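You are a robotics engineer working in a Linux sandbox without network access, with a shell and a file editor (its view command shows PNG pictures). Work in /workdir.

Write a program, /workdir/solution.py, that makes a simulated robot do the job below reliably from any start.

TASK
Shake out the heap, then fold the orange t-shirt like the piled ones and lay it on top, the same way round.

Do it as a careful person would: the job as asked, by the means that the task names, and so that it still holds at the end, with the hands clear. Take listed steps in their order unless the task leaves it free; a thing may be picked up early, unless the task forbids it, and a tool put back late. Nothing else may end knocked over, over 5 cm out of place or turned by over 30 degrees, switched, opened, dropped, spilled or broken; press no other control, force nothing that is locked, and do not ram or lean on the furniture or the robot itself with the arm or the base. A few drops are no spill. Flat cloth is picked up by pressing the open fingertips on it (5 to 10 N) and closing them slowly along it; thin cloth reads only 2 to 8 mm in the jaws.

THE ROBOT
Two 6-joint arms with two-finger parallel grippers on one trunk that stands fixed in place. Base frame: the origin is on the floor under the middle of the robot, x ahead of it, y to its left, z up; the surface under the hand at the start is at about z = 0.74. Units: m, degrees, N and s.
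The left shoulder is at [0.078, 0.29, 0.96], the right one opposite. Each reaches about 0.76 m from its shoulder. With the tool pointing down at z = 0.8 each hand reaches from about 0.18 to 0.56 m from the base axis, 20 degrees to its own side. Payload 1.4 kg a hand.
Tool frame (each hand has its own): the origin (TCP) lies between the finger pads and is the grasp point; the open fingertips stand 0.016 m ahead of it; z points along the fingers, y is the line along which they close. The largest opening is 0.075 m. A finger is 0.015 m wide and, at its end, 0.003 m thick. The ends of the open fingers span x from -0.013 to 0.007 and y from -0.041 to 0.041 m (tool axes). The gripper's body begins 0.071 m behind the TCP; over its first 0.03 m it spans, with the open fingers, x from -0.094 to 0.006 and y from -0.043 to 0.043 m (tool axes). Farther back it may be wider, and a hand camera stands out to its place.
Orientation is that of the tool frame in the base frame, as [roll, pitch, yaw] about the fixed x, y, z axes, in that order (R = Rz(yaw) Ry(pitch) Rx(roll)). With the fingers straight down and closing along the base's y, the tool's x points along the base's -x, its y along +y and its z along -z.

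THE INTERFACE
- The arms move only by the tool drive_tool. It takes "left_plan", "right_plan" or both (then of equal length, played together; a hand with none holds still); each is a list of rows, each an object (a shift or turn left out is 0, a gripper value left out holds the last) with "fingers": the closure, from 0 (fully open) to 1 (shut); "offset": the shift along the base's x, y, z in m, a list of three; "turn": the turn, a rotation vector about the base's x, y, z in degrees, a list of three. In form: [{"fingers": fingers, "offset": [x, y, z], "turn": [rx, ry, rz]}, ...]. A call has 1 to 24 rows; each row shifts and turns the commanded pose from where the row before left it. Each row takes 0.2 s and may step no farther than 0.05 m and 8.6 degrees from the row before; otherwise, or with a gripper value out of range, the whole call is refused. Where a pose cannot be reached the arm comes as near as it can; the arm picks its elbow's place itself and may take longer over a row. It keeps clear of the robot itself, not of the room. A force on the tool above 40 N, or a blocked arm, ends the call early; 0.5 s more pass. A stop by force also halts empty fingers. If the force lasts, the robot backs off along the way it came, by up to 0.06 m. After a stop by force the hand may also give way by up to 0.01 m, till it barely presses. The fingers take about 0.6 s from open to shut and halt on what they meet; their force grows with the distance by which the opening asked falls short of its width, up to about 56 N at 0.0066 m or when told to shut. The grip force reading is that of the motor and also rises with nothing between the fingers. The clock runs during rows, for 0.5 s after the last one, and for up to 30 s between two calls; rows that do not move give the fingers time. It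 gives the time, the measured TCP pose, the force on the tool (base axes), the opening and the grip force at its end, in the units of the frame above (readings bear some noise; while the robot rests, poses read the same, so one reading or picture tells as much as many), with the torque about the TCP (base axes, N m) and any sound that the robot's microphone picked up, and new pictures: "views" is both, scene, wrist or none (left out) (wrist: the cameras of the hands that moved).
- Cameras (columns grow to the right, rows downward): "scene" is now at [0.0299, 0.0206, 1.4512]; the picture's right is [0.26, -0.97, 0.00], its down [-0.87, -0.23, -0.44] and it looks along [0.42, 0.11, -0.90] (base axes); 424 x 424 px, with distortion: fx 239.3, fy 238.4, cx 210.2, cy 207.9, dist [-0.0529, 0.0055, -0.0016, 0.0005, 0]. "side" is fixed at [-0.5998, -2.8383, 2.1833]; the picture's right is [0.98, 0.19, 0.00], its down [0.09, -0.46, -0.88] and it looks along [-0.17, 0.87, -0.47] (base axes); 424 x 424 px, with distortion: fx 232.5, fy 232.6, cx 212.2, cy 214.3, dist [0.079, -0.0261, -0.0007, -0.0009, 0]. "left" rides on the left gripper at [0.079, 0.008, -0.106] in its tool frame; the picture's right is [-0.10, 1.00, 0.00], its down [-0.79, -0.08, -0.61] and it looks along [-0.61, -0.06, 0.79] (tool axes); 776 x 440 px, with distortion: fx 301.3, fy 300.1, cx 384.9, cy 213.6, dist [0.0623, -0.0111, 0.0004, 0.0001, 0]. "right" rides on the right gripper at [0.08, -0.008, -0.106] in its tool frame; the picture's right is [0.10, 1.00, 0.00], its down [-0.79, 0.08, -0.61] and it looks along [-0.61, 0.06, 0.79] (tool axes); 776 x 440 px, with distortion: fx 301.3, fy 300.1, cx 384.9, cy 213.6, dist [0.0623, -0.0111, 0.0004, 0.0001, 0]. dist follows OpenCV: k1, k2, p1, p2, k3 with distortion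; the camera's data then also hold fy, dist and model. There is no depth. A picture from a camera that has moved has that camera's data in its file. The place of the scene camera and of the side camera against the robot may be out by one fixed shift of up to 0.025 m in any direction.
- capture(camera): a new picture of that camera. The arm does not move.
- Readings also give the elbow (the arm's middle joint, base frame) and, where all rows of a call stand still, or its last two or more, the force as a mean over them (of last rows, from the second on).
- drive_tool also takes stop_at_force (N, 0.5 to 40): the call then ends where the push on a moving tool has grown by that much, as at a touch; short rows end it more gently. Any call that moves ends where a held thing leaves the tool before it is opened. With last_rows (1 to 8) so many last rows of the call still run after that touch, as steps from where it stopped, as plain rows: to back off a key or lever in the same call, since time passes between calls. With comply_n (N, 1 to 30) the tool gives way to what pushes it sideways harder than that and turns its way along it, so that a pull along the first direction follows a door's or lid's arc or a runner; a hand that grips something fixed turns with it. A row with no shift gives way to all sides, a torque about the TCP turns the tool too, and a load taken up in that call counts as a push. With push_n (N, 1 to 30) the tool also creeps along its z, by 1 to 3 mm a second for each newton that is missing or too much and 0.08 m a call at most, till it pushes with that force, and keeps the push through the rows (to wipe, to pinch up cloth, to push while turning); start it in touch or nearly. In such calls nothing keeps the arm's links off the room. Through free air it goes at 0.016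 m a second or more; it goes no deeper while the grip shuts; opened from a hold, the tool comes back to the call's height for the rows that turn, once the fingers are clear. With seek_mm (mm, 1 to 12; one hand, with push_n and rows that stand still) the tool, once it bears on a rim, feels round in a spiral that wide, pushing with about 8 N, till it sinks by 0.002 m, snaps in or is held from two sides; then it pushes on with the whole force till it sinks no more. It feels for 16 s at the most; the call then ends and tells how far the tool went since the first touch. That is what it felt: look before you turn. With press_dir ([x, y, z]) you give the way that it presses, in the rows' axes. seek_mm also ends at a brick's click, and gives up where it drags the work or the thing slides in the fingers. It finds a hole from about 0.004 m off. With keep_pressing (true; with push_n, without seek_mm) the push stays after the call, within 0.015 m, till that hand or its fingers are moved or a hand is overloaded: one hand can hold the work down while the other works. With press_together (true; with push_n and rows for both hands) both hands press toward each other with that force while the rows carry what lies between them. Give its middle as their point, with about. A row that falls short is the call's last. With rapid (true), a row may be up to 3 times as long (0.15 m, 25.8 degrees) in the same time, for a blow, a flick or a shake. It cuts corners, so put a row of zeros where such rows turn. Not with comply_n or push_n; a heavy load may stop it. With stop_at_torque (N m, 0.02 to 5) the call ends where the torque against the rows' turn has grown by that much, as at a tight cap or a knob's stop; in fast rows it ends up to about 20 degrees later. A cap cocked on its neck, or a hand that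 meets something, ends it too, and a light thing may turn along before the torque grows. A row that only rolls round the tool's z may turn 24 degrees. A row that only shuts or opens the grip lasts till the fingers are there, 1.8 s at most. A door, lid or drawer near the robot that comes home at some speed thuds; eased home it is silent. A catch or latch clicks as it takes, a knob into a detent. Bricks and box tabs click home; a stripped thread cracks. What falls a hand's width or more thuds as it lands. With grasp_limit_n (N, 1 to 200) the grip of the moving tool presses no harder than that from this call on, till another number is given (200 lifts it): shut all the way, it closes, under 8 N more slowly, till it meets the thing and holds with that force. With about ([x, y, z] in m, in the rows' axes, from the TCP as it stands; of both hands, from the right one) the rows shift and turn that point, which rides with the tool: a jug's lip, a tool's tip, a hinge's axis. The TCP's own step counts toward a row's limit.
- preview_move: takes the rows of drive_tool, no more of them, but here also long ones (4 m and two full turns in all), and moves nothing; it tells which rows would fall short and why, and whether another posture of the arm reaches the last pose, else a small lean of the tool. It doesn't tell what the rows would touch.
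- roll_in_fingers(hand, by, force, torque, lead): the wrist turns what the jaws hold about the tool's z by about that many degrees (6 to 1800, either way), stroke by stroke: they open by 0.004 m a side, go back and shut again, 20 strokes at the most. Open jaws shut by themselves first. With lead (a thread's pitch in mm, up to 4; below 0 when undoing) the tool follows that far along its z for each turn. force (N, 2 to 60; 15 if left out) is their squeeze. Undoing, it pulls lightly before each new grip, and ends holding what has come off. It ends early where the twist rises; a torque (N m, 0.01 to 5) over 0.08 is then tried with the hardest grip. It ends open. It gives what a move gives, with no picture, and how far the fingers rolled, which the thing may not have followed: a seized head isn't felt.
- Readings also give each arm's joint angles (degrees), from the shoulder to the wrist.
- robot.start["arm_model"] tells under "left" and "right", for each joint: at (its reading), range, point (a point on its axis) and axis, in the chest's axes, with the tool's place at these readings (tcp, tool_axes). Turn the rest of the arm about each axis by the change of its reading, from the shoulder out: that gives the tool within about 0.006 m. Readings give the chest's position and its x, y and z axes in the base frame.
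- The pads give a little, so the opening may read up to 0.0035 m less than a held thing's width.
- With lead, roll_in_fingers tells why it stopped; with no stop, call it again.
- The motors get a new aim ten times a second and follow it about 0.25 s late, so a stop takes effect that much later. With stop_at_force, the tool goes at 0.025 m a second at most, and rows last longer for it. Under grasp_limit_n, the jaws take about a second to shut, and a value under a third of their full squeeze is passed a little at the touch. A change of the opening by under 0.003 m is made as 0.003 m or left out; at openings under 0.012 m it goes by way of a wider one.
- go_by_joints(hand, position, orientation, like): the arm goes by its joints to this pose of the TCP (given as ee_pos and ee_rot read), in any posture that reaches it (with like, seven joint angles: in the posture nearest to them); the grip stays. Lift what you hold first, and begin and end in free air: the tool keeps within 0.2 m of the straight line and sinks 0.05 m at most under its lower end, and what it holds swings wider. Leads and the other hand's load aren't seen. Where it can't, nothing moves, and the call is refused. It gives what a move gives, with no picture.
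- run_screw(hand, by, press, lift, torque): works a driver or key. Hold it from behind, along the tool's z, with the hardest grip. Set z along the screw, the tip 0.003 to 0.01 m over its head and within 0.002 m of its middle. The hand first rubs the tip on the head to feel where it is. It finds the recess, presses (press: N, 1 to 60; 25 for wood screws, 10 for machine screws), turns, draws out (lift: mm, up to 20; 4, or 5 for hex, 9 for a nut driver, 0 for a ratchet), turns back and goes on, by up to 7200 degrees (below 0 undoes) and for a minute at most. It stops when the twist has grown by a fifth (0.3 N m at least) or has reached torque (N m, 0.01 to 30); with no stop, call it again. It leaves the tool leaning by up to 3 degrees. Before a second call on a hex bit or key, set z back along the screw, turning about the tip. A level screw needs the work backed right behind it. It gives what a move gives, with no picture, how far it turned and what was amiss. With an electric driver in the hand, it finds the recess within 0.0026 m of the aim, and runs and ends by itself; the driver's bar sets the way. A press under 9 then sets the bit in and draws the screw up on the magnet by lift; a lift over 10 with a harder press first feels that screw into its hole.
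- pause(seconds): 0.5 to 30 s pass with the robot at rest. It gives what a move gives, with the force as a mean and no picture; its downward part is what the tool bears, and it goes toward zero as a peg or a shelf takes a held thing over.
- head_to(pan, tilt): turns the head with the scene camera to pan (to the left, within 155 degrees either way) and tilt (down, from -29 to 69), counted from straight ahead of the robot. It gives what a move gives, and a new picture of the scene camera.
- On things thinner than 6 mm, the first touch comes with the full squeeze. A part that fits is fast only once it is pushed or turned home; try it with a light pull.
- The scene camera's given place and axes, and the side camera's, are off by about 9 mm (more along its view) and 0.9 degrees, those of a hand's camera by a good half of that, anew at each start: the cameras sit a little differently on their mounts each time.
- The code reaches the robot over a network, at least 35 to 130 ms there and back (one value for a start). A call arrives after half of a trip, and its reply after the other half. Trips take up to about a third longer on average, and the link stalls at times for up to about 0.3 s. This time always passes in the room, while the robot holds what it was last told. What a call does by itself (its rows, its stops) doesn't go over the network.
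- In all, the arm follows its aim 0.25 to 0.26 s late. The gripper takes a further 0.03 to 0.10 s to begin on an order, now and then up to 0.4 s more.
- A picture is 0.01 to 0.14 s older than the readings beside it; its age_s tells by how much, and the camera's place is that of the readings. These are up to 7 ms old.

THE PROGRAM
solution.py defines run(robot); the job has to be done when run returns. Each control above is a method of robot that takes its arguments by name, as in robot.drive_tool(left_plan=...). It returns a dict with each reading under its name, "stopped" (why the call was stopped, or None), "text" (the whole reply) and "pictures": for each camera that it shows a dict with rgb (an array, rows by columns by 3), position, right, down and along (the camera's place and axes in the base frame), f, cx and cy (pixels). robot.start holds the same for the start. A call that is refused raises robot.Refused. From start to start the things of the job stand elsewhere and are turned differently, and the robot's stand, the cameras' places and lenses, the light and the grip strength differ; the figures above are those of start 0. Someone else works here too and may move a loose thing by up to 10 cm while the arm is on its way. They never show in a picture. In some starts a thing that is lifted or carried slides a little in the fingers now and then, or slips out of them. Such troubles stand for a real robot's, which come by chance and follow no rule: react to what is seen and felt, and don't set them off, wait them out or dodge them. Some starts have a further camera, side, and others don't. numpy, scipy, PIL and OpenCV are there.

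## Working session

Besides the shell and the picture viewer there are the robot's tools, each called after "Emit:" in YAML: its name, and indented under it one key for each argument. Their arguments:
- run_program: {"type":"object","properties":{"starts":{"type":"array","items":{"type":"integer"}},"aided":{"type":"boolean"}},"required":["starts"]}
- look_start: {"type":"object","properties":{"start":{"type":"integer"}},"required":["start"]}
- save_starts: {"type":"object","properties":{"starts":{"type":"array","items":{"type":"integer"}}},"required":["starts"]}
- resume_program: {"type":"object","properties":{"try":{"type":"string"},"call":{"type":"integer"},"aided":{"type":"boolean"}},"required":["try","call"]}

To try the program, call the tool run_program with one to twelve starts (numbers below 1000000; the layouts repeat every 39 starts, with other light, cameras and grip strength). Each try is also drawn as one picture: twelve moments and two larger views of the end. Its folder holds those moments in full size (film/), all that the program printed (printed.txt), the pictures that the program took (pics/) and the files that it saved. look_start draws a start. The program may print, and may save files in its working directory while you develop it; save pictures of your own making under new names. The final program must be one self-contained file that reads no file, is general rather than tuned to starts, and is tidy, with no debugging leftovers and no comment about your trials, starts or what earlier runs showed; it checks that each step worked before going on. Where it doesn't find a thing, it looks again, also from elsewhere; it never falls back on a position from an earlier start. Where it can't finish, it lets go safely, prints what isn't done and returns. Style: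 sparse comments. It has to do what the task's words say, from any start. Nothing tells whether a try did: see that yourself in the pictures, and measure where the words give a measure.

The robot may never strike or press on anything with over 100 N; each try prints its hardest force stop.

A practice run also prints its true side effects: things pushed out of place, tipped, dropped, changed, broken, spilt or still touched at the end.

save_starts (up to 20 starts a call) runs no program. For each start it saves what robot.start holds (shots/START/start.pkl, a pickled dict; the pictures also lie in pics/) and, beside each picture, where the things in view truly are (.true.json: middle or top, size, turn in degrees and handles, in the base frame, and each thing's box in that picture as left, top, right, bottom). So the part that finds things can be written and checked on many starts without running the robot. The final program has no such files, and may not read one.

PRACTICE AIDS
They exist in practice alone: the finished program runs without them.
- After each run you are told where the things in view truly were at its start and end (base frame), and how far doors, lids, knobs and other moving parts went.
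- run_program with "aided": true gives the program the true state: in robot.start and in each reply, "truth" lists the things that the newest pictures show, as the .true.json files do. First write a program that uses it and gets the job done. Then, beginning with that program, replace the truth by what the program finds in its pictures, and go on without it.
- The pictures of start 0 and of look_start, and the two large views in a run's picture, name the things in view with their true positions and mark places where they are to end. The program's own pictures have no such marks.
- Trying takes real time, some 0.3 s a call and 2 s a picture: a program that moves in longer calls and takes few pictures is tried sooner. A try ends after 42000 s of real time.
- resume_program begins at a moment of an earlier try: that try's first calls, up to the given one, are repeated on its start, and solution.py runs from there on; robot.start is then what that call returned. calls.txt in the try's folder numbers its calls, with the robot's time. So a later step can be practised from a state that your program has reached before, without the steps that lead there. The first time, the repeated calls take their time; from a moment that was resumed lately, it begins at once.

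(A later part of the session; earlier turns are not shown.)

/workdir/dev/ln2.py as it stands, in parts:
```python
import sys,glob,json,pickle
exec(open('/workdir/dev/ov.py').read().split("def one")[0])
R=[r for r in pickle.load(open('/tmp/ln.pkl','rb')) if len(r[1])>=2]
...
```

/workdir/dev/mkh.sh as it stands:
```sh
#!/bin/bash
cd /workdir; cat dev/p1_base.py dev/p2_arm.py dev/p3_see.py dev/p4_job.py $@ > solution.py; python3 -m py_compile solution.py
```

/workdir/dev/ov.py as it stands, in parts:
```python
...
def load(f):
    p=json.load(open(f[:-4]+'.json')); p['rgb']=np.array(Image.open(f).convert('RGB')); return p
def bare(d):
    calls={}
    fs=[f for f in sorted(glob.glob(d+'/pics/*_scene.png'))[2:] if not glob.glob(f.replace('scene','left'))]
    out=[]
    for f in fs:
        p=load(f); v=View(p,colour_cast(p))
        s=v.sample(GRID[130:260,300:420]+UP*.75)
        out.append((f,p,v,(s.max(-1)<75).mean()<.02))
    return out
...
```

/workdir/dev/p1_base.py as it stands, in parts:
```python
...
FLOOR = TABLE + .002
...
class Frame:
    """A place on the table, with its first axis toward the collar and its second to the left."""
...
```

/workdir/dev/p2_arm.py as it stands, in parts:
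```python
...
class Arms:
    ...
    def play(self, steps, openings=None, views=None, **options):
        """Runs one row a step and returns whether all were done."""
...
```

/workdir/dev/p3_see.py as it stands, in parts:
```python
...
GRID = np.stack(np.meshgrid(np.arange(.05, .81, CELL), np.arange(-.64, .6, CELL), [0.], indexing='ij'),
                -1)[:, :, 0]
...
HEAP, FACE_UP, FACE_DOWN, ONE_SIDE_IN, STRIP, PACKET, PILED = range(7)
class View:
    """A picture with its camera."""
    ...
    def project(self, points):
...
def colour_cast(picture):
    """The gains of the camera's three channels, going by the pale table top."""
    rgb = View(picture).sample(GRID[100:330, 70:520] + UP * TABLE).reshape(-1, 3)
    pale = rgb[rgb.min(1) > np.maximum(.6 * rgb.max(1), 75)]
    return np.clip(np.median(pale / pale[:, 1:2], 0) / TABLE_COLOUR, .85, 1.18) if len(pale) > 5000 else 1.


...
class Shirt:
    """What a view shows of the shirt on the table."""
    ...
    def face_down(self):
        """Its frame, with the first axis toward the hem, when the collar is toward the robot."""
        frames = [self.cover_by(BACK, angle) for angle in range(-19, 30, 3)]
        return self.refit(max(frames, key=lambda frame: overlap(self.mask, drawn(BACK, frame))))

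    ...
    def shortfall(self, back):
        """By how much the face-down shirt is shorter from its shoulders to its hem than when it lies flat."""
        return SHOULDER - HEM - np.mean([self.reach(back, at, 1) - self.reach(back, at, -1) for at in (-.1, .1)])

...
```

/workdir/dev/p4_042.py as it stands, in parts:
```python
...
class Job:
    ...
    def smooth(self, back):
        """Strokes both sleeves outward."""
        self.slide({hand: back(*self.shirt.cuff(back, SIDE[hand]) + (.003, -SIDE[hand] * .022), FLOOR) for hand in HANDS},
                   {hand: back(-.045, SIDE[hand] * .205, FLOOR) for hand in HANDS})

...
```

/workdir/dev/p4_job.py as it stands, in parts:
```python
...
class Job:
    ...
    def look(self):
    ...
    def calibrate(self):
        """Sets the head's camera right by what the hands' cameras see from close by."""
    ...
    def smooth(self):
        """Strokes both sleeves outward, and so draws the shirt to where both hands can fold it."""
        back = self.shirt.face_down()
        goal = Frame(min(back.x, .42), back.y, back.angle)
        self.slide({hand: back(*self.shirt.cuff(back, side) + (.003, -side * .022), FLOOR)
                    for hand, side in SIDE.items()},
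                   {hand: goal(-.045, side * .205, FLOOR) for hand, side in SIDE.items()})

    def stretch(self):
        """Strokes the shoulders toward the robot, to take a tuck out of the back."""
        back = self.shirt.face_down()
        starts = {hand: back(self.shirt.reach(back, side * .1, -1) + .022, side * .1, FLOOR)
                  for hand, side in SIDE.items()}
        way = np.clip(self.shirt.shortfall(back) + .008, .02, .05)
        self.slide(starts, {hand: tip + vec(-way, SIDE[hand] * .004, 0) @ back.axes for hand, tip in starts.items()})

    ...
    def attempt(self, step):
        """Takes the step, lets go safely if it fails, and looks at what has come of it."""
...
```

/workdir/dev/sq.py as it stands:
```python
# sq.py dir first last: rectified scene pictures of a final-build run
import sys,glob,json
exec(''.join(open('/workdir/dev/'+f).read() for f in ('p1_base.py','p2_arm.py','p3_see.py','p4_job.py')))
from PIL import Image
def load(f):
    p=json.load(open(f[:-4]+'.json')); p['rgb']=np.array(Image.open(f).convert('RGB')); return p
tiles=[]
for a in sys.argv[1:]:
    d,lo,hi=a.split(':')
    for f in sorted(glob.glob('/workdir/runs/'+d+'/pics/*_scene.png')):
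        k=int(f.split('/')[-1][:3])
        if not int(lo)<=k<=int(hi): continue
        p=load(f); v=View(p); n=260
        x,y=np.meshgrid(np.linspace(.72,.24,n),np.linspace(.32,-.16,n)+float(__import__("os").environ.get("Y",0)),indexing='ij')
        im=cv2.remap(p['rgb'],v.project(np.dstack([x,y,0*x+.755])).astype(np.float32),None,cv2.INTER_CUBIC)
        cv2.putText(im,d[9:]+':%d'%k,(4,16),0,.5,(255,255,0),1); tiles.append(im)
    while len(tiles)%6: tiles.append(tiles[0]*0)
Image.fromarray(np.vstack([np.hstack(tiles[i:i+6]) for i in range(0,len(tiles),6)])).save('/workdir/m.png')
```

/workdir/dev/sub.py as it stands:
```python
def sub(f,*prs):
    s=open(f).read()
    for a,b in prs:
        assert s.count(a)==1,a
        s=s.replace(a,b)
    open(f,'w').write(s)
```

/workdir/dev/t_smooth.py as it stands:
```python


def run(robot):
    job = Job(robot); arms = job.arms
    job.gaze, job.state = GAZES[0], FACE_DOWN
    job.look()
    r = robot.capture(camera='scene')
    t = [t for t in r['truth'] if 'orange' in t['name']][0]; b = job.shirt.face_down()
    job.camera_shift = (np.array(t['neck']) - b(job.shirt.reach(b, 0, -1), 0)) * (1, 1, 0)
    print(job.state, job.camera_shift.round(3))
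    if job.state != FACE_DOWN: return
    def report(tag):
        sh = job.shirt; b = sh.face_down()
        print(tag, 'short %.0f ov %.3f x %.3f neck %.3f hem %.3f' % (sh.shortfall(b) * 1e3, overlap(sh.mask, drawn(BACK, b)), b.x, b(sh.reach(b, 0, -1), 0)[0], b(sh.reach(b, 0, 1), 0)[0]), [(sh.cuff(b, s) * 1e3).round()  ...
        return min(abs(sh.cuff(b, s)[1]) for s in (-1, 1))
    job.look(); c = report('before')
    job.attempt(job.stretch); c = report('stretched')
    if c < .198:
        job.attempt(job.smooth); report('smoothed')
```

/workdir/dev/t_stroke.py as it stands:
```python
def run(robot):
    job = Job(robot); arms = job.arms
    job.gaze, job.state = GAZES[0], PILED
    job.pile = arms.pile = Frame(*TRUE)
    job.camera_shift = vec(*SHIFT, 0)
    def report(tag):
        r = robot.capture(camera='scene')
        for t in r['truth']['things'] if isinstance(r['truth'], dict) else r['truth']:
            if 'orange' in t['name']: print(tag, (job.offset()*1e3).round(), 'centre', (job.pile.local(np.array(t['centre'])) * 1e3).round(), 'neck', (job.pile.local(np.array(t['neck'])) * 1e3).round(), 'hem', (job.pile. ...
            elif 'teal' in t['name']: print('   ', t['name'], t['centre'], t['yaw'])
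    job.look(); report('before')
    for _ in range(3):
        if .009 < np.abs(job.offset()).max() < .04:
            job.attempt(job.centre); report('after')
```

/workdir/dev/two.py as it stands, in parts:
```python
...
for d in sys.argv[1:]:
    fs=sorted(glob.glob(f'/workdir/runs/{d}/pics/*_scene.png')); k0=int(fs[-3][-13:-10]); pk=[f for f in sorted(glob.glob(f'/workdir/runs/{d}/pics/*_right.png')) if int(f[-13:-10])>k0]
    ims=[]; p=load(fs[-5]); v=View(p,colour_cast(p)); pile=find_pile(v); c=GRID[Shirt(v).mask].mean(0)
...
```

Emit:
resume_program:
  try: "076_start673"
  call: 37
  aided: true

```text
start 673: the program ran to its end; ended at 133 s after 22 calls; force stops 0; side effects: none; picture: runs/081_start673/film.png
truly, at the start (base frame, m): orange baby t-shirt middle [0.402, 0.195, 0.742], its own corners (two of the hem, then the upper outer ends) [[0.199, 0.295, 0.742], [0.248, 0.03, 0.744], [0.526, 0.005, 0.743], [0.451, 0.416, 0.743]], the middle of its top edge [0.561, 0.223, 0.742], 100% lying open; folded teal t-shirt middle [0.368, -0.249, 0.794], turned -89.0 degrees; folded blue t-shirt middle [0.373, -0.247, 0.774], turned -89.0 degrees; folded cream t-shirt middle [0.369, -0.251, 0.754], turned -90.0 degrees; clothes tray middle [0.369, -0.249, 0.746], turned -89.0 degrees
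truly, at the end (base frame, m): orange baby t-shirt middle [0.421, 0.058, 0.744], its own corners (two of the hem, then the upper outer ends) [[0.587, 0.182, 0.75], [0.589, -0.059, 0.756], [0.357, -0.136, 0.741], [0.328, 0.261, 0.748]], the middle of its top edge [0.277, 0.048, 0.742], 93% lying open; folded teal t-shirt middle [0.367, -0.261, 0.794], turned -90.0 degrees; folded blue t-shirt middle [0.371, -0.26, 0.774], turned -90.0 degrees; folded cream t-shirt middle [0.367, -0.264, 0.754], turned -91.0 degrees; clothes tray middle [0.368, -0.26, 0.746], turned -91.0 degrees
2 [-0.022  0.002  0.   ]
before short 36 ov 0.838 x 0.429 neck 0.304 hem 0.622 [array([ -50., -199.]), array([-60., 211.])]
stretched short 26 ov 0.871 x 0.409 neck 0.280 hem 0.608 [array([ -51., -195.]), array([-55., 210.])]
smoothed short 28 ov 0.867 x 0.405 neck 0.278 hem 0.604 [array([ -51., -197.]), array([-55., 211.])]
```

Emit:
resume_program:
  try: "076_start672"
  call: 35
  aided: true

```text
start 672: the program ran to its end; ended at 133 s after 25 calls; force stops 0; side effects: none; picture: runs/082_start672/film.png
truly, at the start (base frame, m): orange baby t-shirt middle [0.414, 0.087, 0.742], its own corners (two of the hem, then the upper outer ends) [[0.194, 0.138, 0.742], [0.301, -0.109, 0.744], [0.578, -0.07, 0.743], [0.412, 0.313, 0.743]], the middle of its top edge [0.562, 0.151, 0.742], 100% lying open; folded teal t-shirt middle [0.389, -0.307, 0.794], turned -104.0 degrees; folded blue t-shirt middle [0.391, -0.315, 0.774], turned -103.0 degrees; folded cream t-shirt middle [0.388, -0.317, 0.754], turned -105.0 degrees; clothes tray middle [0.39, -0.306, 0.746], turned -104.0 degrees
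truly, at the end (base frame, m): orange baby t-shirt middle [0.417, 0.148, 0.744], its own corners (two of the hem, then the upper outer ends) [[0.569, 0.291, 0.753], [0.591, 0.048, 0.755], [0.348, -0.066, 0.745], [0.345, 0.319, 0.741]], the middle of its top edge [0.267, 0.136, 0.742], 95% lying open; folded teal t-shirt middle [0.389, -0.307, 0.794], turned -104.0 degrees; folded blue t-shirt middle [0.391, -0.315, 0.774], turned -103.0 degrees; folded cream t-shirt middle [0.388, -0.317, 0.754], turned -105.0 degrees; clothes tray middle [0.39, -0.306, 0.746], turned -104.0 degrees
2 [-0.007  0.009  0.   ]
before short 35 ov 0.839 x 0.404 neck 0.274 hem 0.598 [array([ -48., -205.]), array([-27., 172.])]
stretched short 28 ov 0.856 x 0.399 neck 0.270 hem 0.598 [array([ -46., -203.]), array([-25., 171.])]
smoothed short 33 ov 0.849 x 0.392 neck 0.268 hem 0.587 [array([ -54., -209.]), array([-31., 185.])]
```

Emit:
resume_program:
  try: "072_start659"
  call: 37
  aided: true

```text
start 659: the program ran to its end; ended at 139 s after 25 calls; force stops 0; side effects: none; picture: runs/083_start659/film.png
truly, at the start (base frame, m): orange baby t-shirt middle [0.383, 0.26, 0.742], its own corners (two of the hem, then the upper outer ends) [[0.196, 0.389, 0.742], [0.205, 0.12, 0.744], [0.477, 0.054, 0.743], [0.463, 0.472, 0.743]], the middle of its top edge [0.543, 0.265, 0.742], 100% lying open; folded teal t-shirt middle [0.398, -0.169, 0.794], turned -84.0 degrees; folded blue t-shirt middle [0.403, -0.163, 0.774], turned -83.0 degrees; folded cream t-shirt middle [0.401, -0.168, 0.754], turned -85.0 degrees; clothes tray middle [0.399, -0.168, 0.746], turned -84.0 degrees
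truly, at the end (base frame, m): orange baby t-shirt middle [0.413, 0.121, 0.744], its own corners (two of the hem, then the upper outer ends) [[0.564, 0.251, 0.758], [0.586, 0.016, 0.754], [0.353, -0.058, 0.741], [0.327, 0.318, 0.742]], the middle of its top edge [0.261, 0.112, 0.742], 94% lying open
2 [-0.     0.008  0.   ]
before short 35 ov 0.850 x 0.421 neck 0.292 hem 0.610 [array([ -41., -193.]), array([-49., 206.])]
stretched short 23 ov 0.874 x 0.399 neck 0.266 hem 0.599 [array([ -36., -186.]), array([-43., 205.])]
smoothed short 26 ov 0.879 x 0.392 neck 0.260 hem 0.590 [array([ -33., -187.]), array([-44., 206.])]
```

Emit:
resume_program:
  try: "076_start665"
  call: 30
  aided: true

```text
start 665: the program ran to its end; ended at 90 s after 12 calls; force stops 0; side effects: none; picture: runs/084_start665/film.png
truly, at the start (base frame, m): orange baby t-shirt middle [0.505, 0.198, 0.742], its own corners (two of the hem, then the upper outer ends) [[0.307, 0.31, 0.742], [0.341, 0.043, 0.744], [0.617, 0.002, 0.743], [0.566, 0.417, 0.743]], the middle of its top edge [0.664, 0.218, 0.742], 100% lying open; folded teal t-shirt middle [0.42, -0.262, 0.794], turned -70.0 degrees; folded blue t-shirt middle [0.422, -0.254, 0.774], turned -70.0 degrees; folded cream t-shirt middle [0.421, -0.258, 0.754], turned -71.0 degrees; clothes tray middle [0.42, -0.261, 0.746], turned -71.0 degrees
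truly, at the end (base frame, m): orange baby t-shirt middle [0.407, 0.07, 0.744], its own corners (two of the hem, then the upper outer ends) [[0.548, 0.209, 0.752], [0.547, -0.033, 0.746], [0.342, -0.14, 0.746], [0.312, 0.269, 0.743]], the middle of its top edge [0.25, 0.058, 0.745], 93% lying open; folded teal t-shirt middle [0.42, -0.262, 0.794], turned -70.0 degrees
2 [-0.006  0.012  0.   ]
before short 43 ov 0.835 x 0.412 neck 0.284 hem 0.584 [array([ -48., -210.]), array([-50., 206.])]
stretched short 38 ov 0.855 x 0.379 neck 0.250 hem 0.562 [array([ -36., -205.]), array([-49., 206.])]
```

```bash
cd /workdir; ls runs/081_start673/pics/*_scene.png; Y=.0 python dev/sq.py 081_start673:0:999 082_start672:0:999 083_start659:0:999 084_start665:0:999
```

```text
runs/081_start673/pics/053_scene.png
runs/081_start673/pics/055_scene.png
runs/081_start673/pics/056_scene.png
runs/081_start673/pics/058_scene.png
runs/081_start673/pics/071_scene.png
runs/081_start673/pics/080_scene.png
```

View /workdir/m.png

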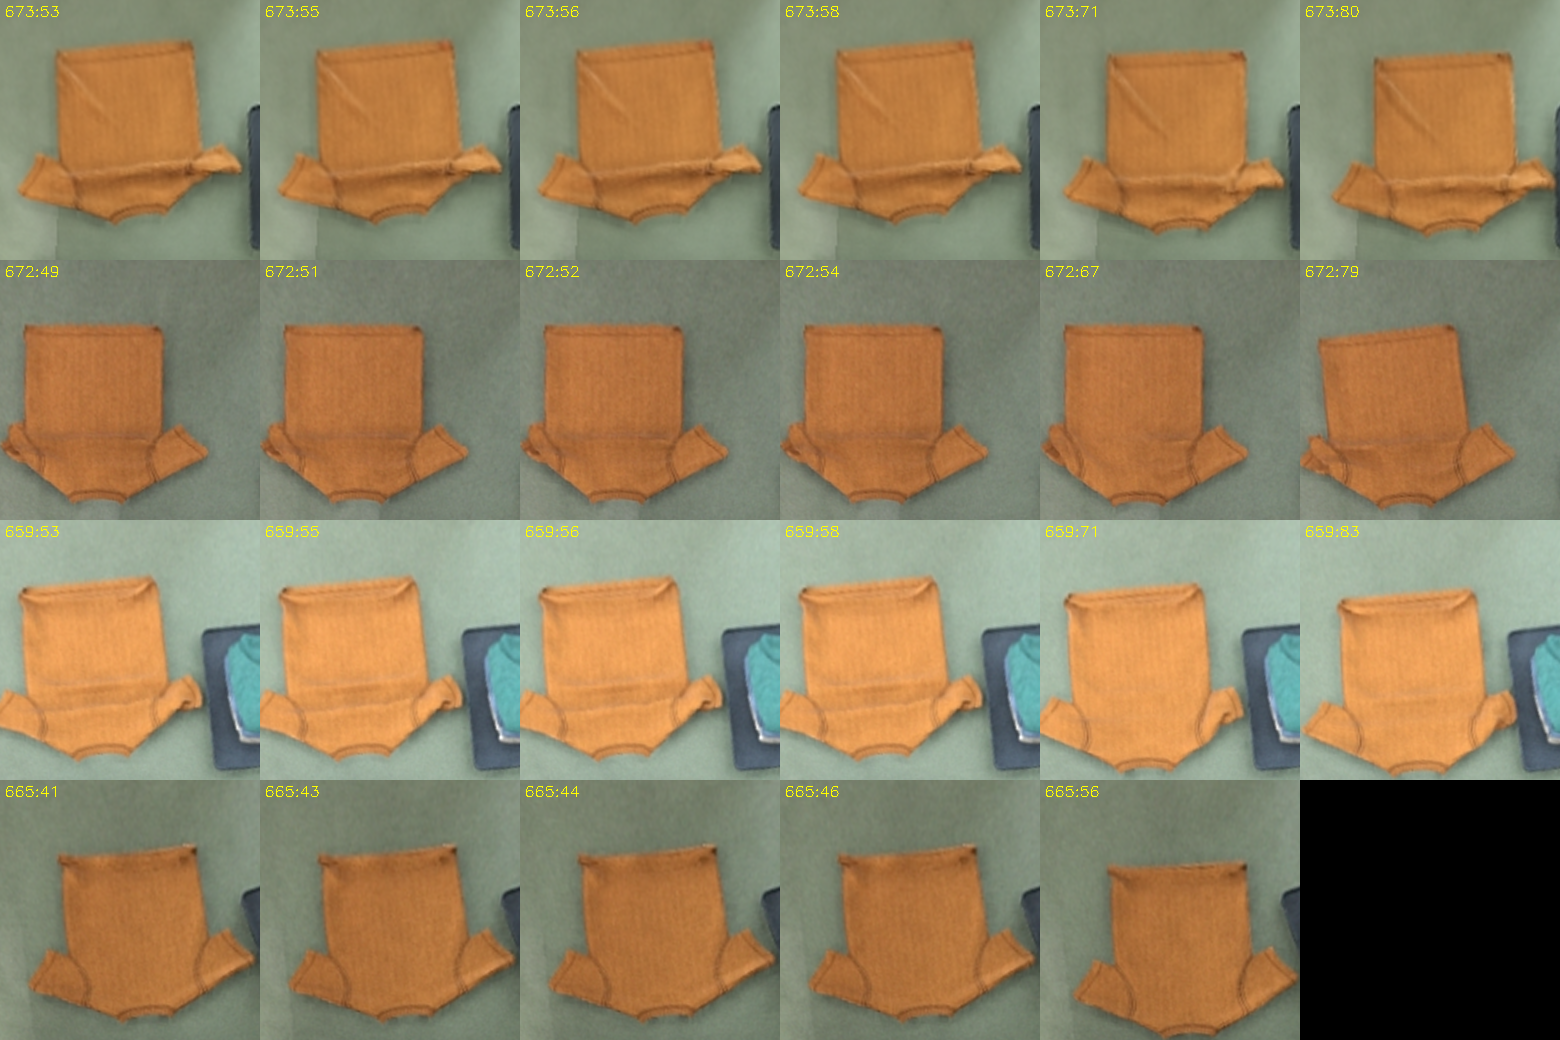

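```bash
cd /workdir && python - <<'E'
exec(open('dev/sub.py').read())
sub('dev/p4_job.py',('''        """Strokes both sleeves outward, and so draws the shirt to where both hands can fold it."""
        back = self.shirt.face_down()
        goal = Frame(min(back.x, .42), back.y, back.angle)
''','''        """Strokes both sleeves outward."""
        back = self.shirt.face_down()
'''),("{hand: goal(-.045, side * .205, FLOOR)","{hand: back(-.04, side * .203, FLOOR)"),
('''        """Strokes the shoulders toward the robot, to take a tuck out of the back."""''','''        """Strokes the shoulders toward the robot, which flattens the back and brings it where the hands can fold it."""'''),
("way = np.clip(self.shirt.shortfall(back) + .008, .02, .05)","way = np.clip(back.x - .395, .02, .07)"))
s=open('dev/t_smooth.py').read().split("    job.look(); c = report('before')")[0]
open('dev/t_smooth.py','w').write(s+"""    job.look(); report('before')
    job.attempt(job.smooth); report('smoothed')
    job.attempt(job.stretch); report('stretched')
""")
open('dev/t_reshake.py','w').write(s+"""    job.look(); report('before')
    for _ in range(2):
        job.attempt(job.shake_out); report('shaken %d' % job.state)
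        if job.state != FACE_DOWN: return
        job.attempt(job.smooth); report('smoothed')
        job.attempt(job.stretch); report('stretched')
""")
E
dev/mkh.sh dev/t_smooth.py
```

```text
(no output)
```

Emit:
resume_program:
  try: "076_start673"
  call: 30
  aided: true

```text
start 673: the program ran to its end; ended at 113 s after 19 calls; force stops 0; side effects: none; picture: runs/085_start673/film.png
truly, at the start (base frame, m): orange baby t-shirt middle [0.402, 0.195, 0.742], its own corners (two of the hem, then the upper outer ends) [[0.199, 0.295, 0.742], [0.248, 0.03, 0.744], [0.526, 0.005, 0.743], [0.451, 0.416, 0.743]], the middle of its top edge [0.561, 0.223, 0.742], 100% lying open; folded teal t-shirt middle [0.368, -0.249, 0.794], turned -89.0 degrees; folded blue t-shirt middle [0.373, -0.247, 0.774], turned -89.0 degrees; folded cream t-shirt middle [0.369, -0.251, 0.754], turned -90.0 degrees; clothes tray middle [0.369, -0.249, 0.746], turned -89.0 degrees
truly, at the end (base frame, m): orange baby t-shirt middle [0.441, 0.066, 0.744], its own corners (two of the hem, then the upper outer ends) [[0.6, 0.197, 0.755], [0.62, -0.038, 0.755], [0.37, -0.125, 0.749], [0.336, 0.258, 0.743]], the middle of its top edge [0.284, 0.044, 0.746], 97% lying open; folded teal t-shirt middle [0.368, -0.249, 0.794], turned -89.0 degrees; folded blue t-shirt middle [0.373, -0.247, 0.774], turned -89.0 degrees; folded cream t-shirt middle [0.369, -0.251, 0.754], turned -90.0 degrees; clothes tray middle [0.369, -0.249, 0.746], turned -89.0 degrees
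2 [-0.023  0.005  0.   ]
before short 11 ov 0.894 x 0.425 neck 0.294 hem 0.639 [array([ -41., -156.]), array([-44., 204.])]
smoothed short 20 ov 0.893 x 0.423 neck 0.298 hem 0.627 [array([ -54., -186.]), array([-47., 209.])]
stretched short 6 ov 0.927 x 0.414 neck 0.285 hem 0.627 [array([ -49., -190.]), array([-43., 205.])]
```

Emit:
resume_program:
  try: "069_start464"
  call: 30
  aided: true

```text
start 464: the program ran to its end; ended at 118 s after 21 calls; force stops 0; side effects: none; picture: runs/086_start464/film.png
truly, at the start (base frame, m): orange baby t-shirt middle [0.383, 0.26, 0.742], its own corners (two of the hem, then the upper outer ends) [[0.196, 0.389, 0.742], [0.205, 0.12, 0.744], [0.477, 0.054, 0.743], [0.463, 0.472, 0.743]], the middle of its top edge [0.543, 0.265, 0.742], 100% lying open; folded teal t-shirt middle [0.398, -0.169, 0.794], turned -84.0 degrees; folded blue t-shirt middle [0.403, -0.163, 0.774], turned -83.0 degrees; folded cream t-shirt middle [0.401, -0.168, 0.754], turned -85.0 degrees; clothes tray middle [0.399, -0.168, 0.746], turned -84.0 degrees
truly, at the end (base frame, m): orange baby t-shirt middle [0.433, 0.176, 0.743], its own corners (two of the hem, then the upper outer ends) [[0.596, 0.313, 0.751], [0.614, 0.07, 0.755], [0.368, -0.033, 0.744], [0.339, 0.373, 0.743]], the middle of its top edge [0.274, 0.163, 0.743], 100% lying open
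2 [-0.021  0.021  0.   ]
before short 24 ov 0.855 x 0.446 neck 0.309 hem 0.646 [array([ -26., -169.]), array([-31., 191.])]
smoothed short 29 ov 0.877 x 0.433 neck 0.302 hem 0.624 [array([ -46., -207.]), array([-44., 204.])]
stretched short 13 ov 0.929 x 0.402 neck 0.274 hem 0.610 [array([ -38., -206.]), array([-39., 204.])]
```

Emit:
resume_program:
  try: "071_start523"
  call: 30
  aided: true

```text
start 523: the program ran to its end; ended at 119 s after 25 calls; force stops 0; side effects: none; picture: runs/087_start523/film.png
truly, at the start (base frame, m): orange baby t-shirt middle [0.418, 0.196, 0.742], its own corners (two of the hem, then the upper outer ends) [[0.246, 0.343, 0.742], [0.228, 0.074, 0.744], [0.492, -0.019, 0.743], [0.52, 0.399, 0.743]], the middle of its top edge [0.579, 0.185, 0.742], 100% lying open; folded teal t-shirt middle [0.361, -0.213, 0.794], turned -105.0 degrees; folded blue t-shirt middle [0.363, -0.221, 0.774], turned -104.0 degrees; folded cream t-shirt middle [0.36, -0.223, 0.754], turned -106.0 degrees; clothes tray middle [0.362, -0.212, 0.746], turned -105.0 degrees
truly, at the end (base frame, m): orange baby t-shirt middle [0.432, 0.133, 0.744], its own corners (two of the hem, then the upper outer ends) [[0.6, 0.266, 0.749], [0.605, 0.022, 0.752], [0.366, -0.064, 0.741], [0.353, 0.324, 0.741]], the middle of its top edge [0.271, 0.125, 0.746], 98% lying open
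2 [-0.011 -0.009  0.   ]
before short 38 ov 0.806 x 0.432 neck 0.302 hem 0.636 [array([ -38., -190.]), array([-49., 150.])]
smoothed short 30 ov 0.869 x 0.436 neck 0.304 hem 0.632 [array([ -46., -200.]), array([-43., 196.])]
stretched short 22 ov 0.878 x 0.404 neck 0.270 hem 0.606 [array([ -41., -197.]), array([-36., 197.])]
```

Emit:
resume_program:
  try: "068_start514"
  call: 31
  aided: true

```text
start 514: the program ran to its end; ended at 113 s after 21 calls; force stops 0; side effects: none; picture: runs/088_start514/film.png
truly, at the start (base frame, m): orange baby t-shirt middle [0.445, 0.087, 0.742], its own corners (two of the hem, then the upper outer ends) [[0.227, 0.146, 0.742], [0.325, -0.104, 0.744], [0.603, -0.075, 0.743], [0.45, 0.314, 0.743]], the middle of its top edge [0.595, 0.147, 0.742], 100% lying open; folded teal t-shirt middle [0.385, -0.342, 0.794], turned -74.0 degrees; folded blue t-shirt middle [0.389, -0.335, 0.774], turned -74.0 degrees; folded cream t-shirt middle [0.387, -0.338, 0.754], turned -75.0 degrees; clothes tray middle [0.386, -0.341, 0.746], turned -74.0 degrees
truly, at the end (base frame, m): orange baby t-shirt middle [0.435, 0.091, 0.744], its own corners (two of the hem, then the upper outer ends) [[0.561, 0.239, 0.76], [0.583, -0.012, 0.758], [0.393, -0.119, 0.744], [0.324, 0.28, 0.748]], the middle of its top edge [0.28, 0.065, 0.742], 94% lying open; folded teal t-shirt middle [0.385, -0.342, 0.794], turned -74.0 degrees; folded blue t-shirt middle [0.389, -0.335, 0.774], turned -74.0 degrees; folded cream t-shirt middle [0.387, -0.338, 0.754], turned -75.0 degrees; clothes tray middle [0.386, -0.341, 0.746], turned -74.0 degrees
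2 [ 0.015 -0.011  0.   ]
before short 44 ov 0.810 x 0.444 neck 0.311 hem 0.622 [array([ -46., -187.]), array([-44., 186.])]
smoothed short 45 ov 0.830 x 0.437 neck 0.311 hem 0.609 [array([ -46., -205.]), array([-41., 204.])]
stretched short 33 ov 0.869 x 0.406 neck 0.280 hem 0.591 [array([ -37., -202.]), array([-38., 204.])]
```

```bash
cd /workdir && cat > dev/lastn.py <<'E'
import sys,glob,json
exec(open('/workdir/dev/ov.py').read().split("def bare")[0])
N=int(sys.argv[1]); T=[]
for d in sys.argv[2:]:
    for f in [f for f in sorted(glob.glob(f'/workdir/runs/{d}/pics/*_scene.png')) if not glob.glob(f.replace('scene','left'))][-N:]:
        p=load(f); v=View(p,colour_cast(p)); sh=Shirt(v); c=GRID[sh.mask].mean(0)
        x,y=np.meshgrid(np.linspace(.2,-.2,226)+c[0],np.linspace(.23,-.23,260)+c[1],indexing='ij')
        im=cv2.remap(p['rgb'],v.project(np.dstack([x,y,0*x+.745])).astype(np.float32),None,cv2.INTER_CUBIC)
        cv2.putText(im,d[-3:]+':'+f[-13:-10],(4,16),0,.5,(255,255,0),1); T.append(im)
while len(T)%6: T.append(T[0]*0)
Image.fromarray(np.vstack([np.hstack(T[i:i+6]) for i in range(0,len(T),6)])).save('/workdir/m.png')
E
python dev/lastn.py 3 085_start673 086_start464 087_start523 088_start514; dev/mkh.sh dev/t_reshake.py
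```

```text
(no output)
```

View /workdir/m.png

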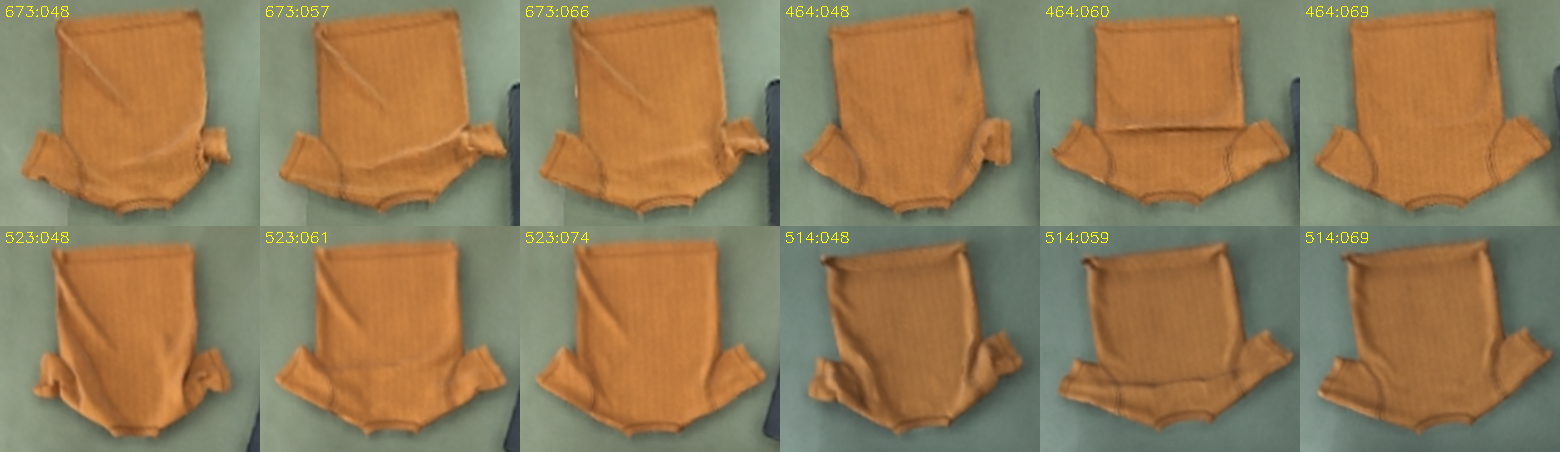

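Emit:
resume_program:
  try: "076_start672"
  call: 35
  aided: true

```text
start 672: the program crashed; ended at 103 s after 8 calls; force stops 0; side effects: baby tee is still touched; picture: runs/089_start672/film.png
truly, at the start (base frame, m): orange baby t-shirt middle [0.414, 0.087, 0.742], its own corners (two of the hem, then the upper outer ends) [[0.194, 0.138, 0.742], [0.301, -0.109, 0.744], [0.578, -0.07, 0.743], [0.412, 0.313, 0.743]], the middle of its top edge [0.562, 0.151, 0.742], 100% lying open; folded teal t-shirt middle [0.389, -0.307, 0.794], turned -104.0 degrees; folded blue t-shirt middle [0.391, -0.315, 0.774], turned -103.0 degrees; folded cream t-shirt middle [0.388, -0.317, 0.754], turned -105.0 degrees; clothes tray middle [0.39, -0.306, 0.746], turned -104.0 degrees
truly, at the end (base frame, m): orange baby t-shirt middle [0.428, 0.153, 0.744], its own corners (two of the hem, then the upper outer ends) [[0.591, 0.28, 0.754], [0.593, 0.038, 0.755], [0.35, -0.051, 0.745], [0.37, 0.321, 0.741]], the middle of its top edge [0.275, 0.152, 0.742], 93% lying open; small cog tray middle [0.495, 0.32, 0.476], turned 90.0 degrees; clothes tray middle [0.39, -0.306, 0.746], turned -104.0 degrees; birch play board middle [0.495, 0.02, 0.374], turned 90.0 degrees; folded cream t-shirt middle [0.388, -0.317, 0.754], turned -105.0 degrees; folded teal t-shirt middle [0.389, -0.307, 0.794], turned -104.0 degrees; big cog tray middle [0.495, -0.285, 0.476], turned 90.0 degrees
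2 [-0.007  0.01   0.   ]
before short 35 ov 0.839 x 0.404 neck 0.274 hem 0.598 [array([ -48., -205.]), array([-27., 172.])]
Traceback (most recent call last):
  File "solution.py", line 1389, in run
    job.attempt(job.shake_out); report('shaken %d' % job.state)
    ~~~~~~~~~~~^^^^^^^^^^^^^^^
  File "solution.py", line 1314, in attempt
    step()
    ~~~~^^
  File "solution.py", line 1119, in shake_out
    held, lifted = self.take({h: (tip, reaching(h, tip, 0)) for h, tip in tips.items()}), self.berth()
                   ~~~~~~~~~^^^^^^^^^^^^^^^^^^^^^^^^^^^^^^^^^^^^^^^^^^^^^^^^^^^^^^^^^^^^
  File "solution.py", line 1057, in take
    self.set_down({hand: (tip, attitude @ turn([dips[hand] * attitude[2, 2], 0, 0]))
    ~~~~~~~~~~~~~^^^^^^^^^^^^^^^^^^^^^^^^^^^^^^^^^^^^^^^^^^^^^^^^^^^^^^^^^^^^^^^^^^^
  File "solution.py", line 1042, in set_down
    tip, true = self.standing(hand)
                ~~~~~~~~~~~~~^^^^^^
  File "solution.py", line 943, in standing
    view = self.cameras[hand].view(picture, tip, attitude, opening)
           ~~~~~~~~~~~~^^^^^^
TypeError: 'NoneType' object is not subscriptable
```

Emit:
resume_program:
  try: "076_start665"
  call: 30
  aided: true

```text
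start 665: the program crashed; ended at 83 s after 8 calls; force stops 0; side effects: baby tee is still touched; picture: runs/090_start665/film.png
truly, at the start (base frame, m): orange baby t-shirt middle [0.505, 0.198, 0.742], its own corners (two of the hem, then the upper outer ends) [[0.307, 0.31, 0.742], [0.341, 0.043, 0.744], [0.617, 0.002, 0.743], [0.566, 0.417, 0.743]], the middle of its top edge [0.664, 0.218, 0.742], 100% lying open; folded teal t-shirt middle [0.42, -0.262, 0.794], turned -70.0 degrees; folded blue t-shirt middle [0.422, -0.254, 0.774], turned -70.0 degrees; folded cream t-shirt middle [0.421, -0.258, 0.754], turned -71.0 degrees; clothes tray middle [0.42, -0.261, 0.746], turned -71.0 degrees
truly, at the end (base frame, m): orange baby t-shirt middle [0.435, 0.082, 0.743], its own corners (two of the hem, then the upper outer ends) [[0.559, 0.223, 0.751], [0.573, -0.014, 0.744], [0.375, -0.133, 0.744], [0.331, 0.278, 0.742]], the middle of its top edge [0.284, 0.064, 0.744], 92% lying open; folded blue t-shirt middle [0.422, -0.254, 0.774], turned -70.0 degrees; clothes tray middle [0.42, -0.261, 0.746], turned -71.0 degrees; folded cream t-shirt middle [0.421, -0.258, 0.754], turned -71.0 degrees; folded teal t-shirt middle [0.42, -0.262, 0.794], turned -70.0 degrees; birch play board middle [0.595, 0.12, 0.374], turned 90.0 degrees
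2 [-0.006  0.012  0.   ]
before short 43 ov 0.834 x 0.412 neck 0.284 hem 0.584 [array([ -47., -210.]), array([-50., 205.])]
Traceback (most recent call last):
  File "solution.py", line 1389, in run
    job.attempt(job.shake_out); report('shaken %d' % job.state)
    ~~~~~~~~~~~^^^^^^^^^^^^^^^
  File "solution.py", line 1314, in attempt
    step()
    ~~~~^^
  File "solution.py", line 1119, in shake_out
    held, lifted = self.take({h: (tip, reaching(h, tip, 0)) for h, tip in tips.items()}), self.berth()
                   ~~~~~~~~~^^^^^^^^^^^^^^^^^^^^^^^^^^^^^^^^^^^^^^^^^^^^^^^^^^^^^^^^^^^^
  File "solution.py", line 1057, in take
    self.set_down({hand: (tip, attitude @ turn([dips[hand] * attitude[2, 2], 0, 0]))
    ~~~~~~~~~~~~~^^^^^^^^^^^^^^^^^^^^^^^^^^^^^^^^^^^^^^^^^^^^^^^^^^^^^^^^^^^^^^^^^^^
  File "solution.py", line 1042, in set_down
    tip, true = self.standing(hand)
                ~~~~~~~~~~~~~^^^^^^
  File "solution.py", line 943, in standing
    view = self.cameras[hand].view(picture, tip, attitude, opening)
           ~~~~~~~~~~~~^^^^^^
TypeError: 'NoneType' object is not subscriptable
```

```bash
cd /workdir && python - <<'E'
s=open('dev/t_reshake.py').read()
s=s.replace("""    job.look(); report('before')
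""","""    keep = job.camera_shift; job.camera_shift = np.zeros(3)
    arms.play([arms.aim], openings=[.075]); job.calibrate(); job.camera_shift, job.camera_turn = keep, np.eye(3)
    job.look(); report('before')
""")
open('dev/t_reshake.py','w').write(s)
E
dev/mkh.sh dev/t_reshake.py
```

```text
(no output)
```

Emit:
resume_program:
  try: "076_start672"
  call: 35
  aided: true

```text
start 672: the program ran to its end; ended at 266 s after 75 calls; force stops 0; side effects: none; picture: runs/091_start672/film.png
truly, at the start (base frame, m): orange baby t-shirt middle [0.414, 0.087, 0.742], its own corners (two of the hem, then the upper outer ends) [[0.194, 0.138, 0.742], [0.301, -0.109, 0.744], [0.578, -0.07, 0.743], [0.412, 0.313, 0.743]], the middle of its top edge [0.562, 0.151, 0.742], 100% lying open; folded teal t-shirt middle [0.389, -0.307, 0.794], turned -104.0 degrees; folded blue t-shirt middle [0.391, -0.315, 0.774], turned -103.0 degrees; folded cream t-shirt middle [0.388, -0.317, 0.754], turned -105.0 degrees; clothes tray middle [0.39, -0.306, 0.746], turned -104.0 degrees
truly, at the end (base frame, m): orange baby t-shirt middle [0.441, 0.089, 0.745], its own corners (two of the hem, then the upper outer ends) [[0.59, 0.209, 0.741], [0.622, -0.028, 0.749], [0.391, -0.101, 0.741], [0.364, 0.241, 0.741]], the middle of its top edge [0.286, 0.083, 0.742], 94% lying open; folded teal t-shirt middle [0.389, -0.307, 0.794], turned -104.0 degrees; folded blue t-shirt middle [0.391, -0.315, 0.774], turned -103.0 degrees; folded cream t-shirt middle [0.388, -0.317, 0.754], turned -105.0 degrees; clothes tray middle [0.39, -0.306, 0.746], turned -104.0 degrees
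2 [-0.007  0.01   0.   ]
before short 38 ov 0.836 x 0.404 neck 0.274 hem 0.598 [array([ -47., -205.]), array([-28., 172.])]
shaken 2 short 34 ov 0.784 x 0.435 neck 0.302 hem 0.614 [array([ -32., -158.]), array([-63., 163.])]
smoothed short 23 ov 0.853 x 0.417 neck 0.289 hem 0.608 [array([ -27., -169.]), array([-48., 178.])]
stretched short 17 ov 0.868 x 0.409 neck 0.280 hem 0.606 [array([ -23., -169.]), array([-41., 178.])]
shaken 2 short 28 ov 0.828 x 0.423 neck 0.294 hem 0.602 [array([ -37., -162.]), array([-46., 171.])]
smoothed short 31 ov 0.853 x 0.419 neck 0.292 hem 0.608 [array([ -30., -187.]), array([-46., 176.])]
stretched short 25 ov 0.863 x 0.414 neck 0.286 hem 0.608 [array([ -30., -186.]), array([-46., 176.])]
```

Emit:
resume_program:
  try: "076_start665"
  call: 30
  aided: true

```text
start 665: the program ran to its end; ended at 230 s after 74 calls; force stops 0; side effects: none; picture: runs/092_start665/film.png
truly, at the start (base frame, m): orange baby t-shirt middle [0.505, 0.198, 0.742], its own corners (two of the hem, then the upper outer ends) [[0.307, 0.31, 0.742], [0.341, 0.043, 0.744], [0.617, 0.002, 0.743], [0.566, 0.417, 0.743]], the middle of its top edge [0.664, 0.218, 0.742], 100% lying open; folded teal t-shirt middle [0.42, -0.262, 0.794], turned -70.0 degrees; folded blue t-shirt middle [0.422, -0.254, 0.774], turned -70.0 degrees; folded cream t-shirt middle [0.421, -0.258, 0.754], turned -71.0 degrees; clothes tray middle [0.42, -0.261, 0.746], turned -71.0 degrees
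truly, at the end (base frame, m): orange baby t-shirt middle [0.434, 0.1, 0.745], its own corners (two of the hem, then the upper outer ends) [[0.595, 0.242, 0.756], [0.546, 0.003, 0.757], [0.382, -0.021, 0.741], [0.368, 0.25, 0.741]], the middle of its top edge [0.278, 0.08, 0.742], 88% lying open; folded teal t-shirt middle [0.417, -0.281, 0.794], turned -75.0 degrees; folded blue t-shirt middle [0.421, -0.273, 0.774], turned -74.0 degrees; folded cream t-shirt middle [0.419, -0.277, 0.754], turned -75.0 degrees
2 [-0.006  0.012  0.   ]
before short 43 ov 0.834 x 0.412 neck 0.284 hem 0.584 [array([ -48., -210.]), array([-50., 206.])]
shaken 2 short 41 ov 0.849 x 0.411 neck 0.282 hem 0.592 [array([ -41., -208.]), array([-50., 205.])]
smoothed short 41 ov 0.847 x 0.412 neck 0.284 hem 0.590 [array([ -46., -209.]), array([-50., 206.])]
stretched short 36 ov 0.870 x 0.399 neck 0.270 hem 0.584 [array([ -40., -207.]), array([-46., 204.])]
shaken 2 short 26 ov 0.828 x 0.436 neck 0.308 hem 0.625 [array([ -48., -150.]), array([-46., 162.])]
smoothed short 34 ov 0.822 x 0.418 neck 0.290 hem 0.603 [array([ -31., -155.]), array([-46., 163.])]
stretched short 28 ov 0.832 x 0.405 neck 0.277 hem 0.599 [array([ -31., -153.]), array([-40., 163.])]
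```

```bash
cd /workdir && python dev/lastn.py 6 091_start672 092_start665
```

```text
(no output)
```

View /workdir/m.png

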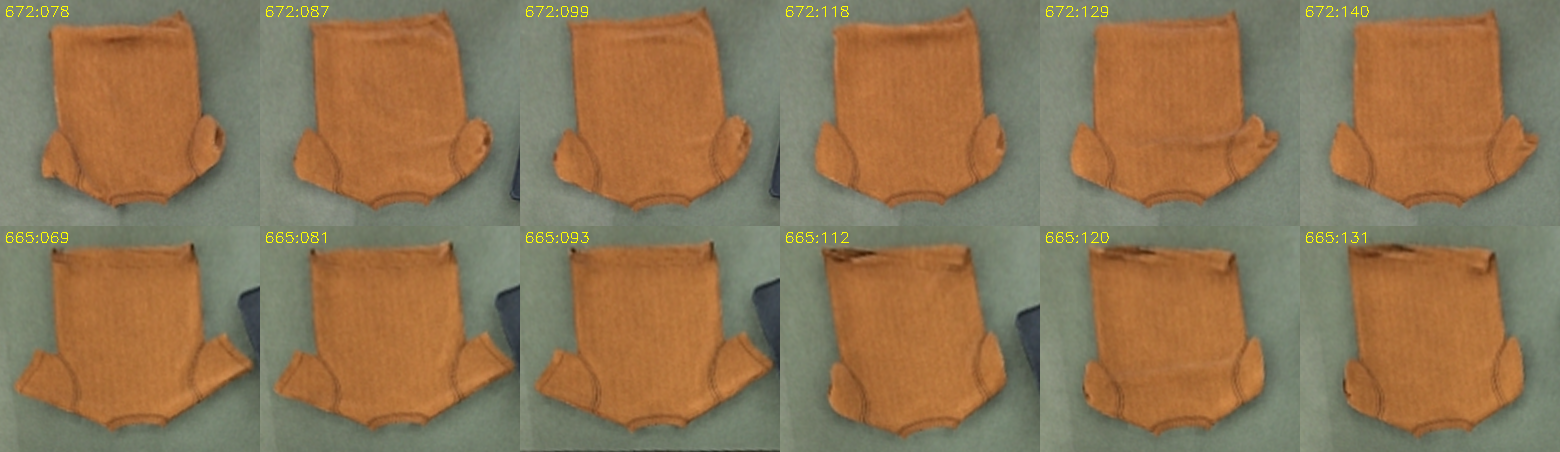

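```bash
cd /workdir && python - <<'E'
from PIL import Image
import numpy as np,glob
d='runs/076_start671/'
ims=[Image.open(d+'pics/'+f).convert('RGB').resize((520,295)) for f in ('076_left.png','076_right.png','092_left.png','092_right.png','100_right.png','105_right.png')]
a=np.vstack([np.hstack([np.array(i) for i in ims[k:k+3]]) for k in (0,3)])
Image.fromarray(a).save('m.png')
print(sorted(glob.glob(d+'film/*')))
E
sed -n 53,72p runs/076_start671/calls.txt | tr '\n' ';'; echo; sed -n 50,70p runs/076_start663/calls.txt | tr '\n' ';'
```

```text
['runs/076_start671/film/00_0s.png', 'runs/076_start671/film/01_18s.png', 'runs/076_start671/film/02_42s.png', 'runs/076_start671/film/03_55s.png', 'runs/076_start671/film/04_73s.png', 'runs/076_start671/film/05_96s.png', 'runs/076_start671/film/06_115s.png', 'runs/076_start671/film/07_136s.png', 'runs/076_start671/film/08_163s.png', 'runs/076_start671/film/09_185s.png', 'runs/076_start671/film/10_233s.png', 'runs/076_start671/film/11_264s.png']
53 143.5 s capture;54 148.7 s drive_tool;55 149.7 s drive_tool;56 153.5 s drive_tool;57 154.6 s drive_tool;58 158.0 s drive_tool;59 159.1 s drive_tool;60 162.5 s drive_tool;61 163.4 s drive_tool;62 165.5 s drive_tool;63 168.4 s drive_tool;64 173.8 s drive_tool;65 175.5 s drive_tool;66 176.7 s drive_tool;67 178.2 s drive_tool;68 179.9 s drive_tool;69 184.9 s drive_tool;70 185.0 s capture;71 189.4 s drive_tool;72 190.4 s drive_tool;
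50 136.7 s drive_tool;51 139.1 s drive_tool;52 143.2 s drive_tool;53 143.3 s capture;54 148.4 s drive_tool;55 149.4 s drive_tool;56 153.0 s drive_tool;57 154.3 s drive_tool;58 157.6 s drive_tool;59 158.7 s drive_tool;60 161.9 s drive_tool;61 162.9 s drive_tool;62 164.5 s drive_tool;63 166.9 s drive_tool;64 172.1 s drive_tool;65 173.7 s drive_tool;66 175.3 s drive_tool;67 176.9 s drive_tool;68 178.8 s drive_tool;69 183.9 s drive_tool;70 183.9 s capture;
```

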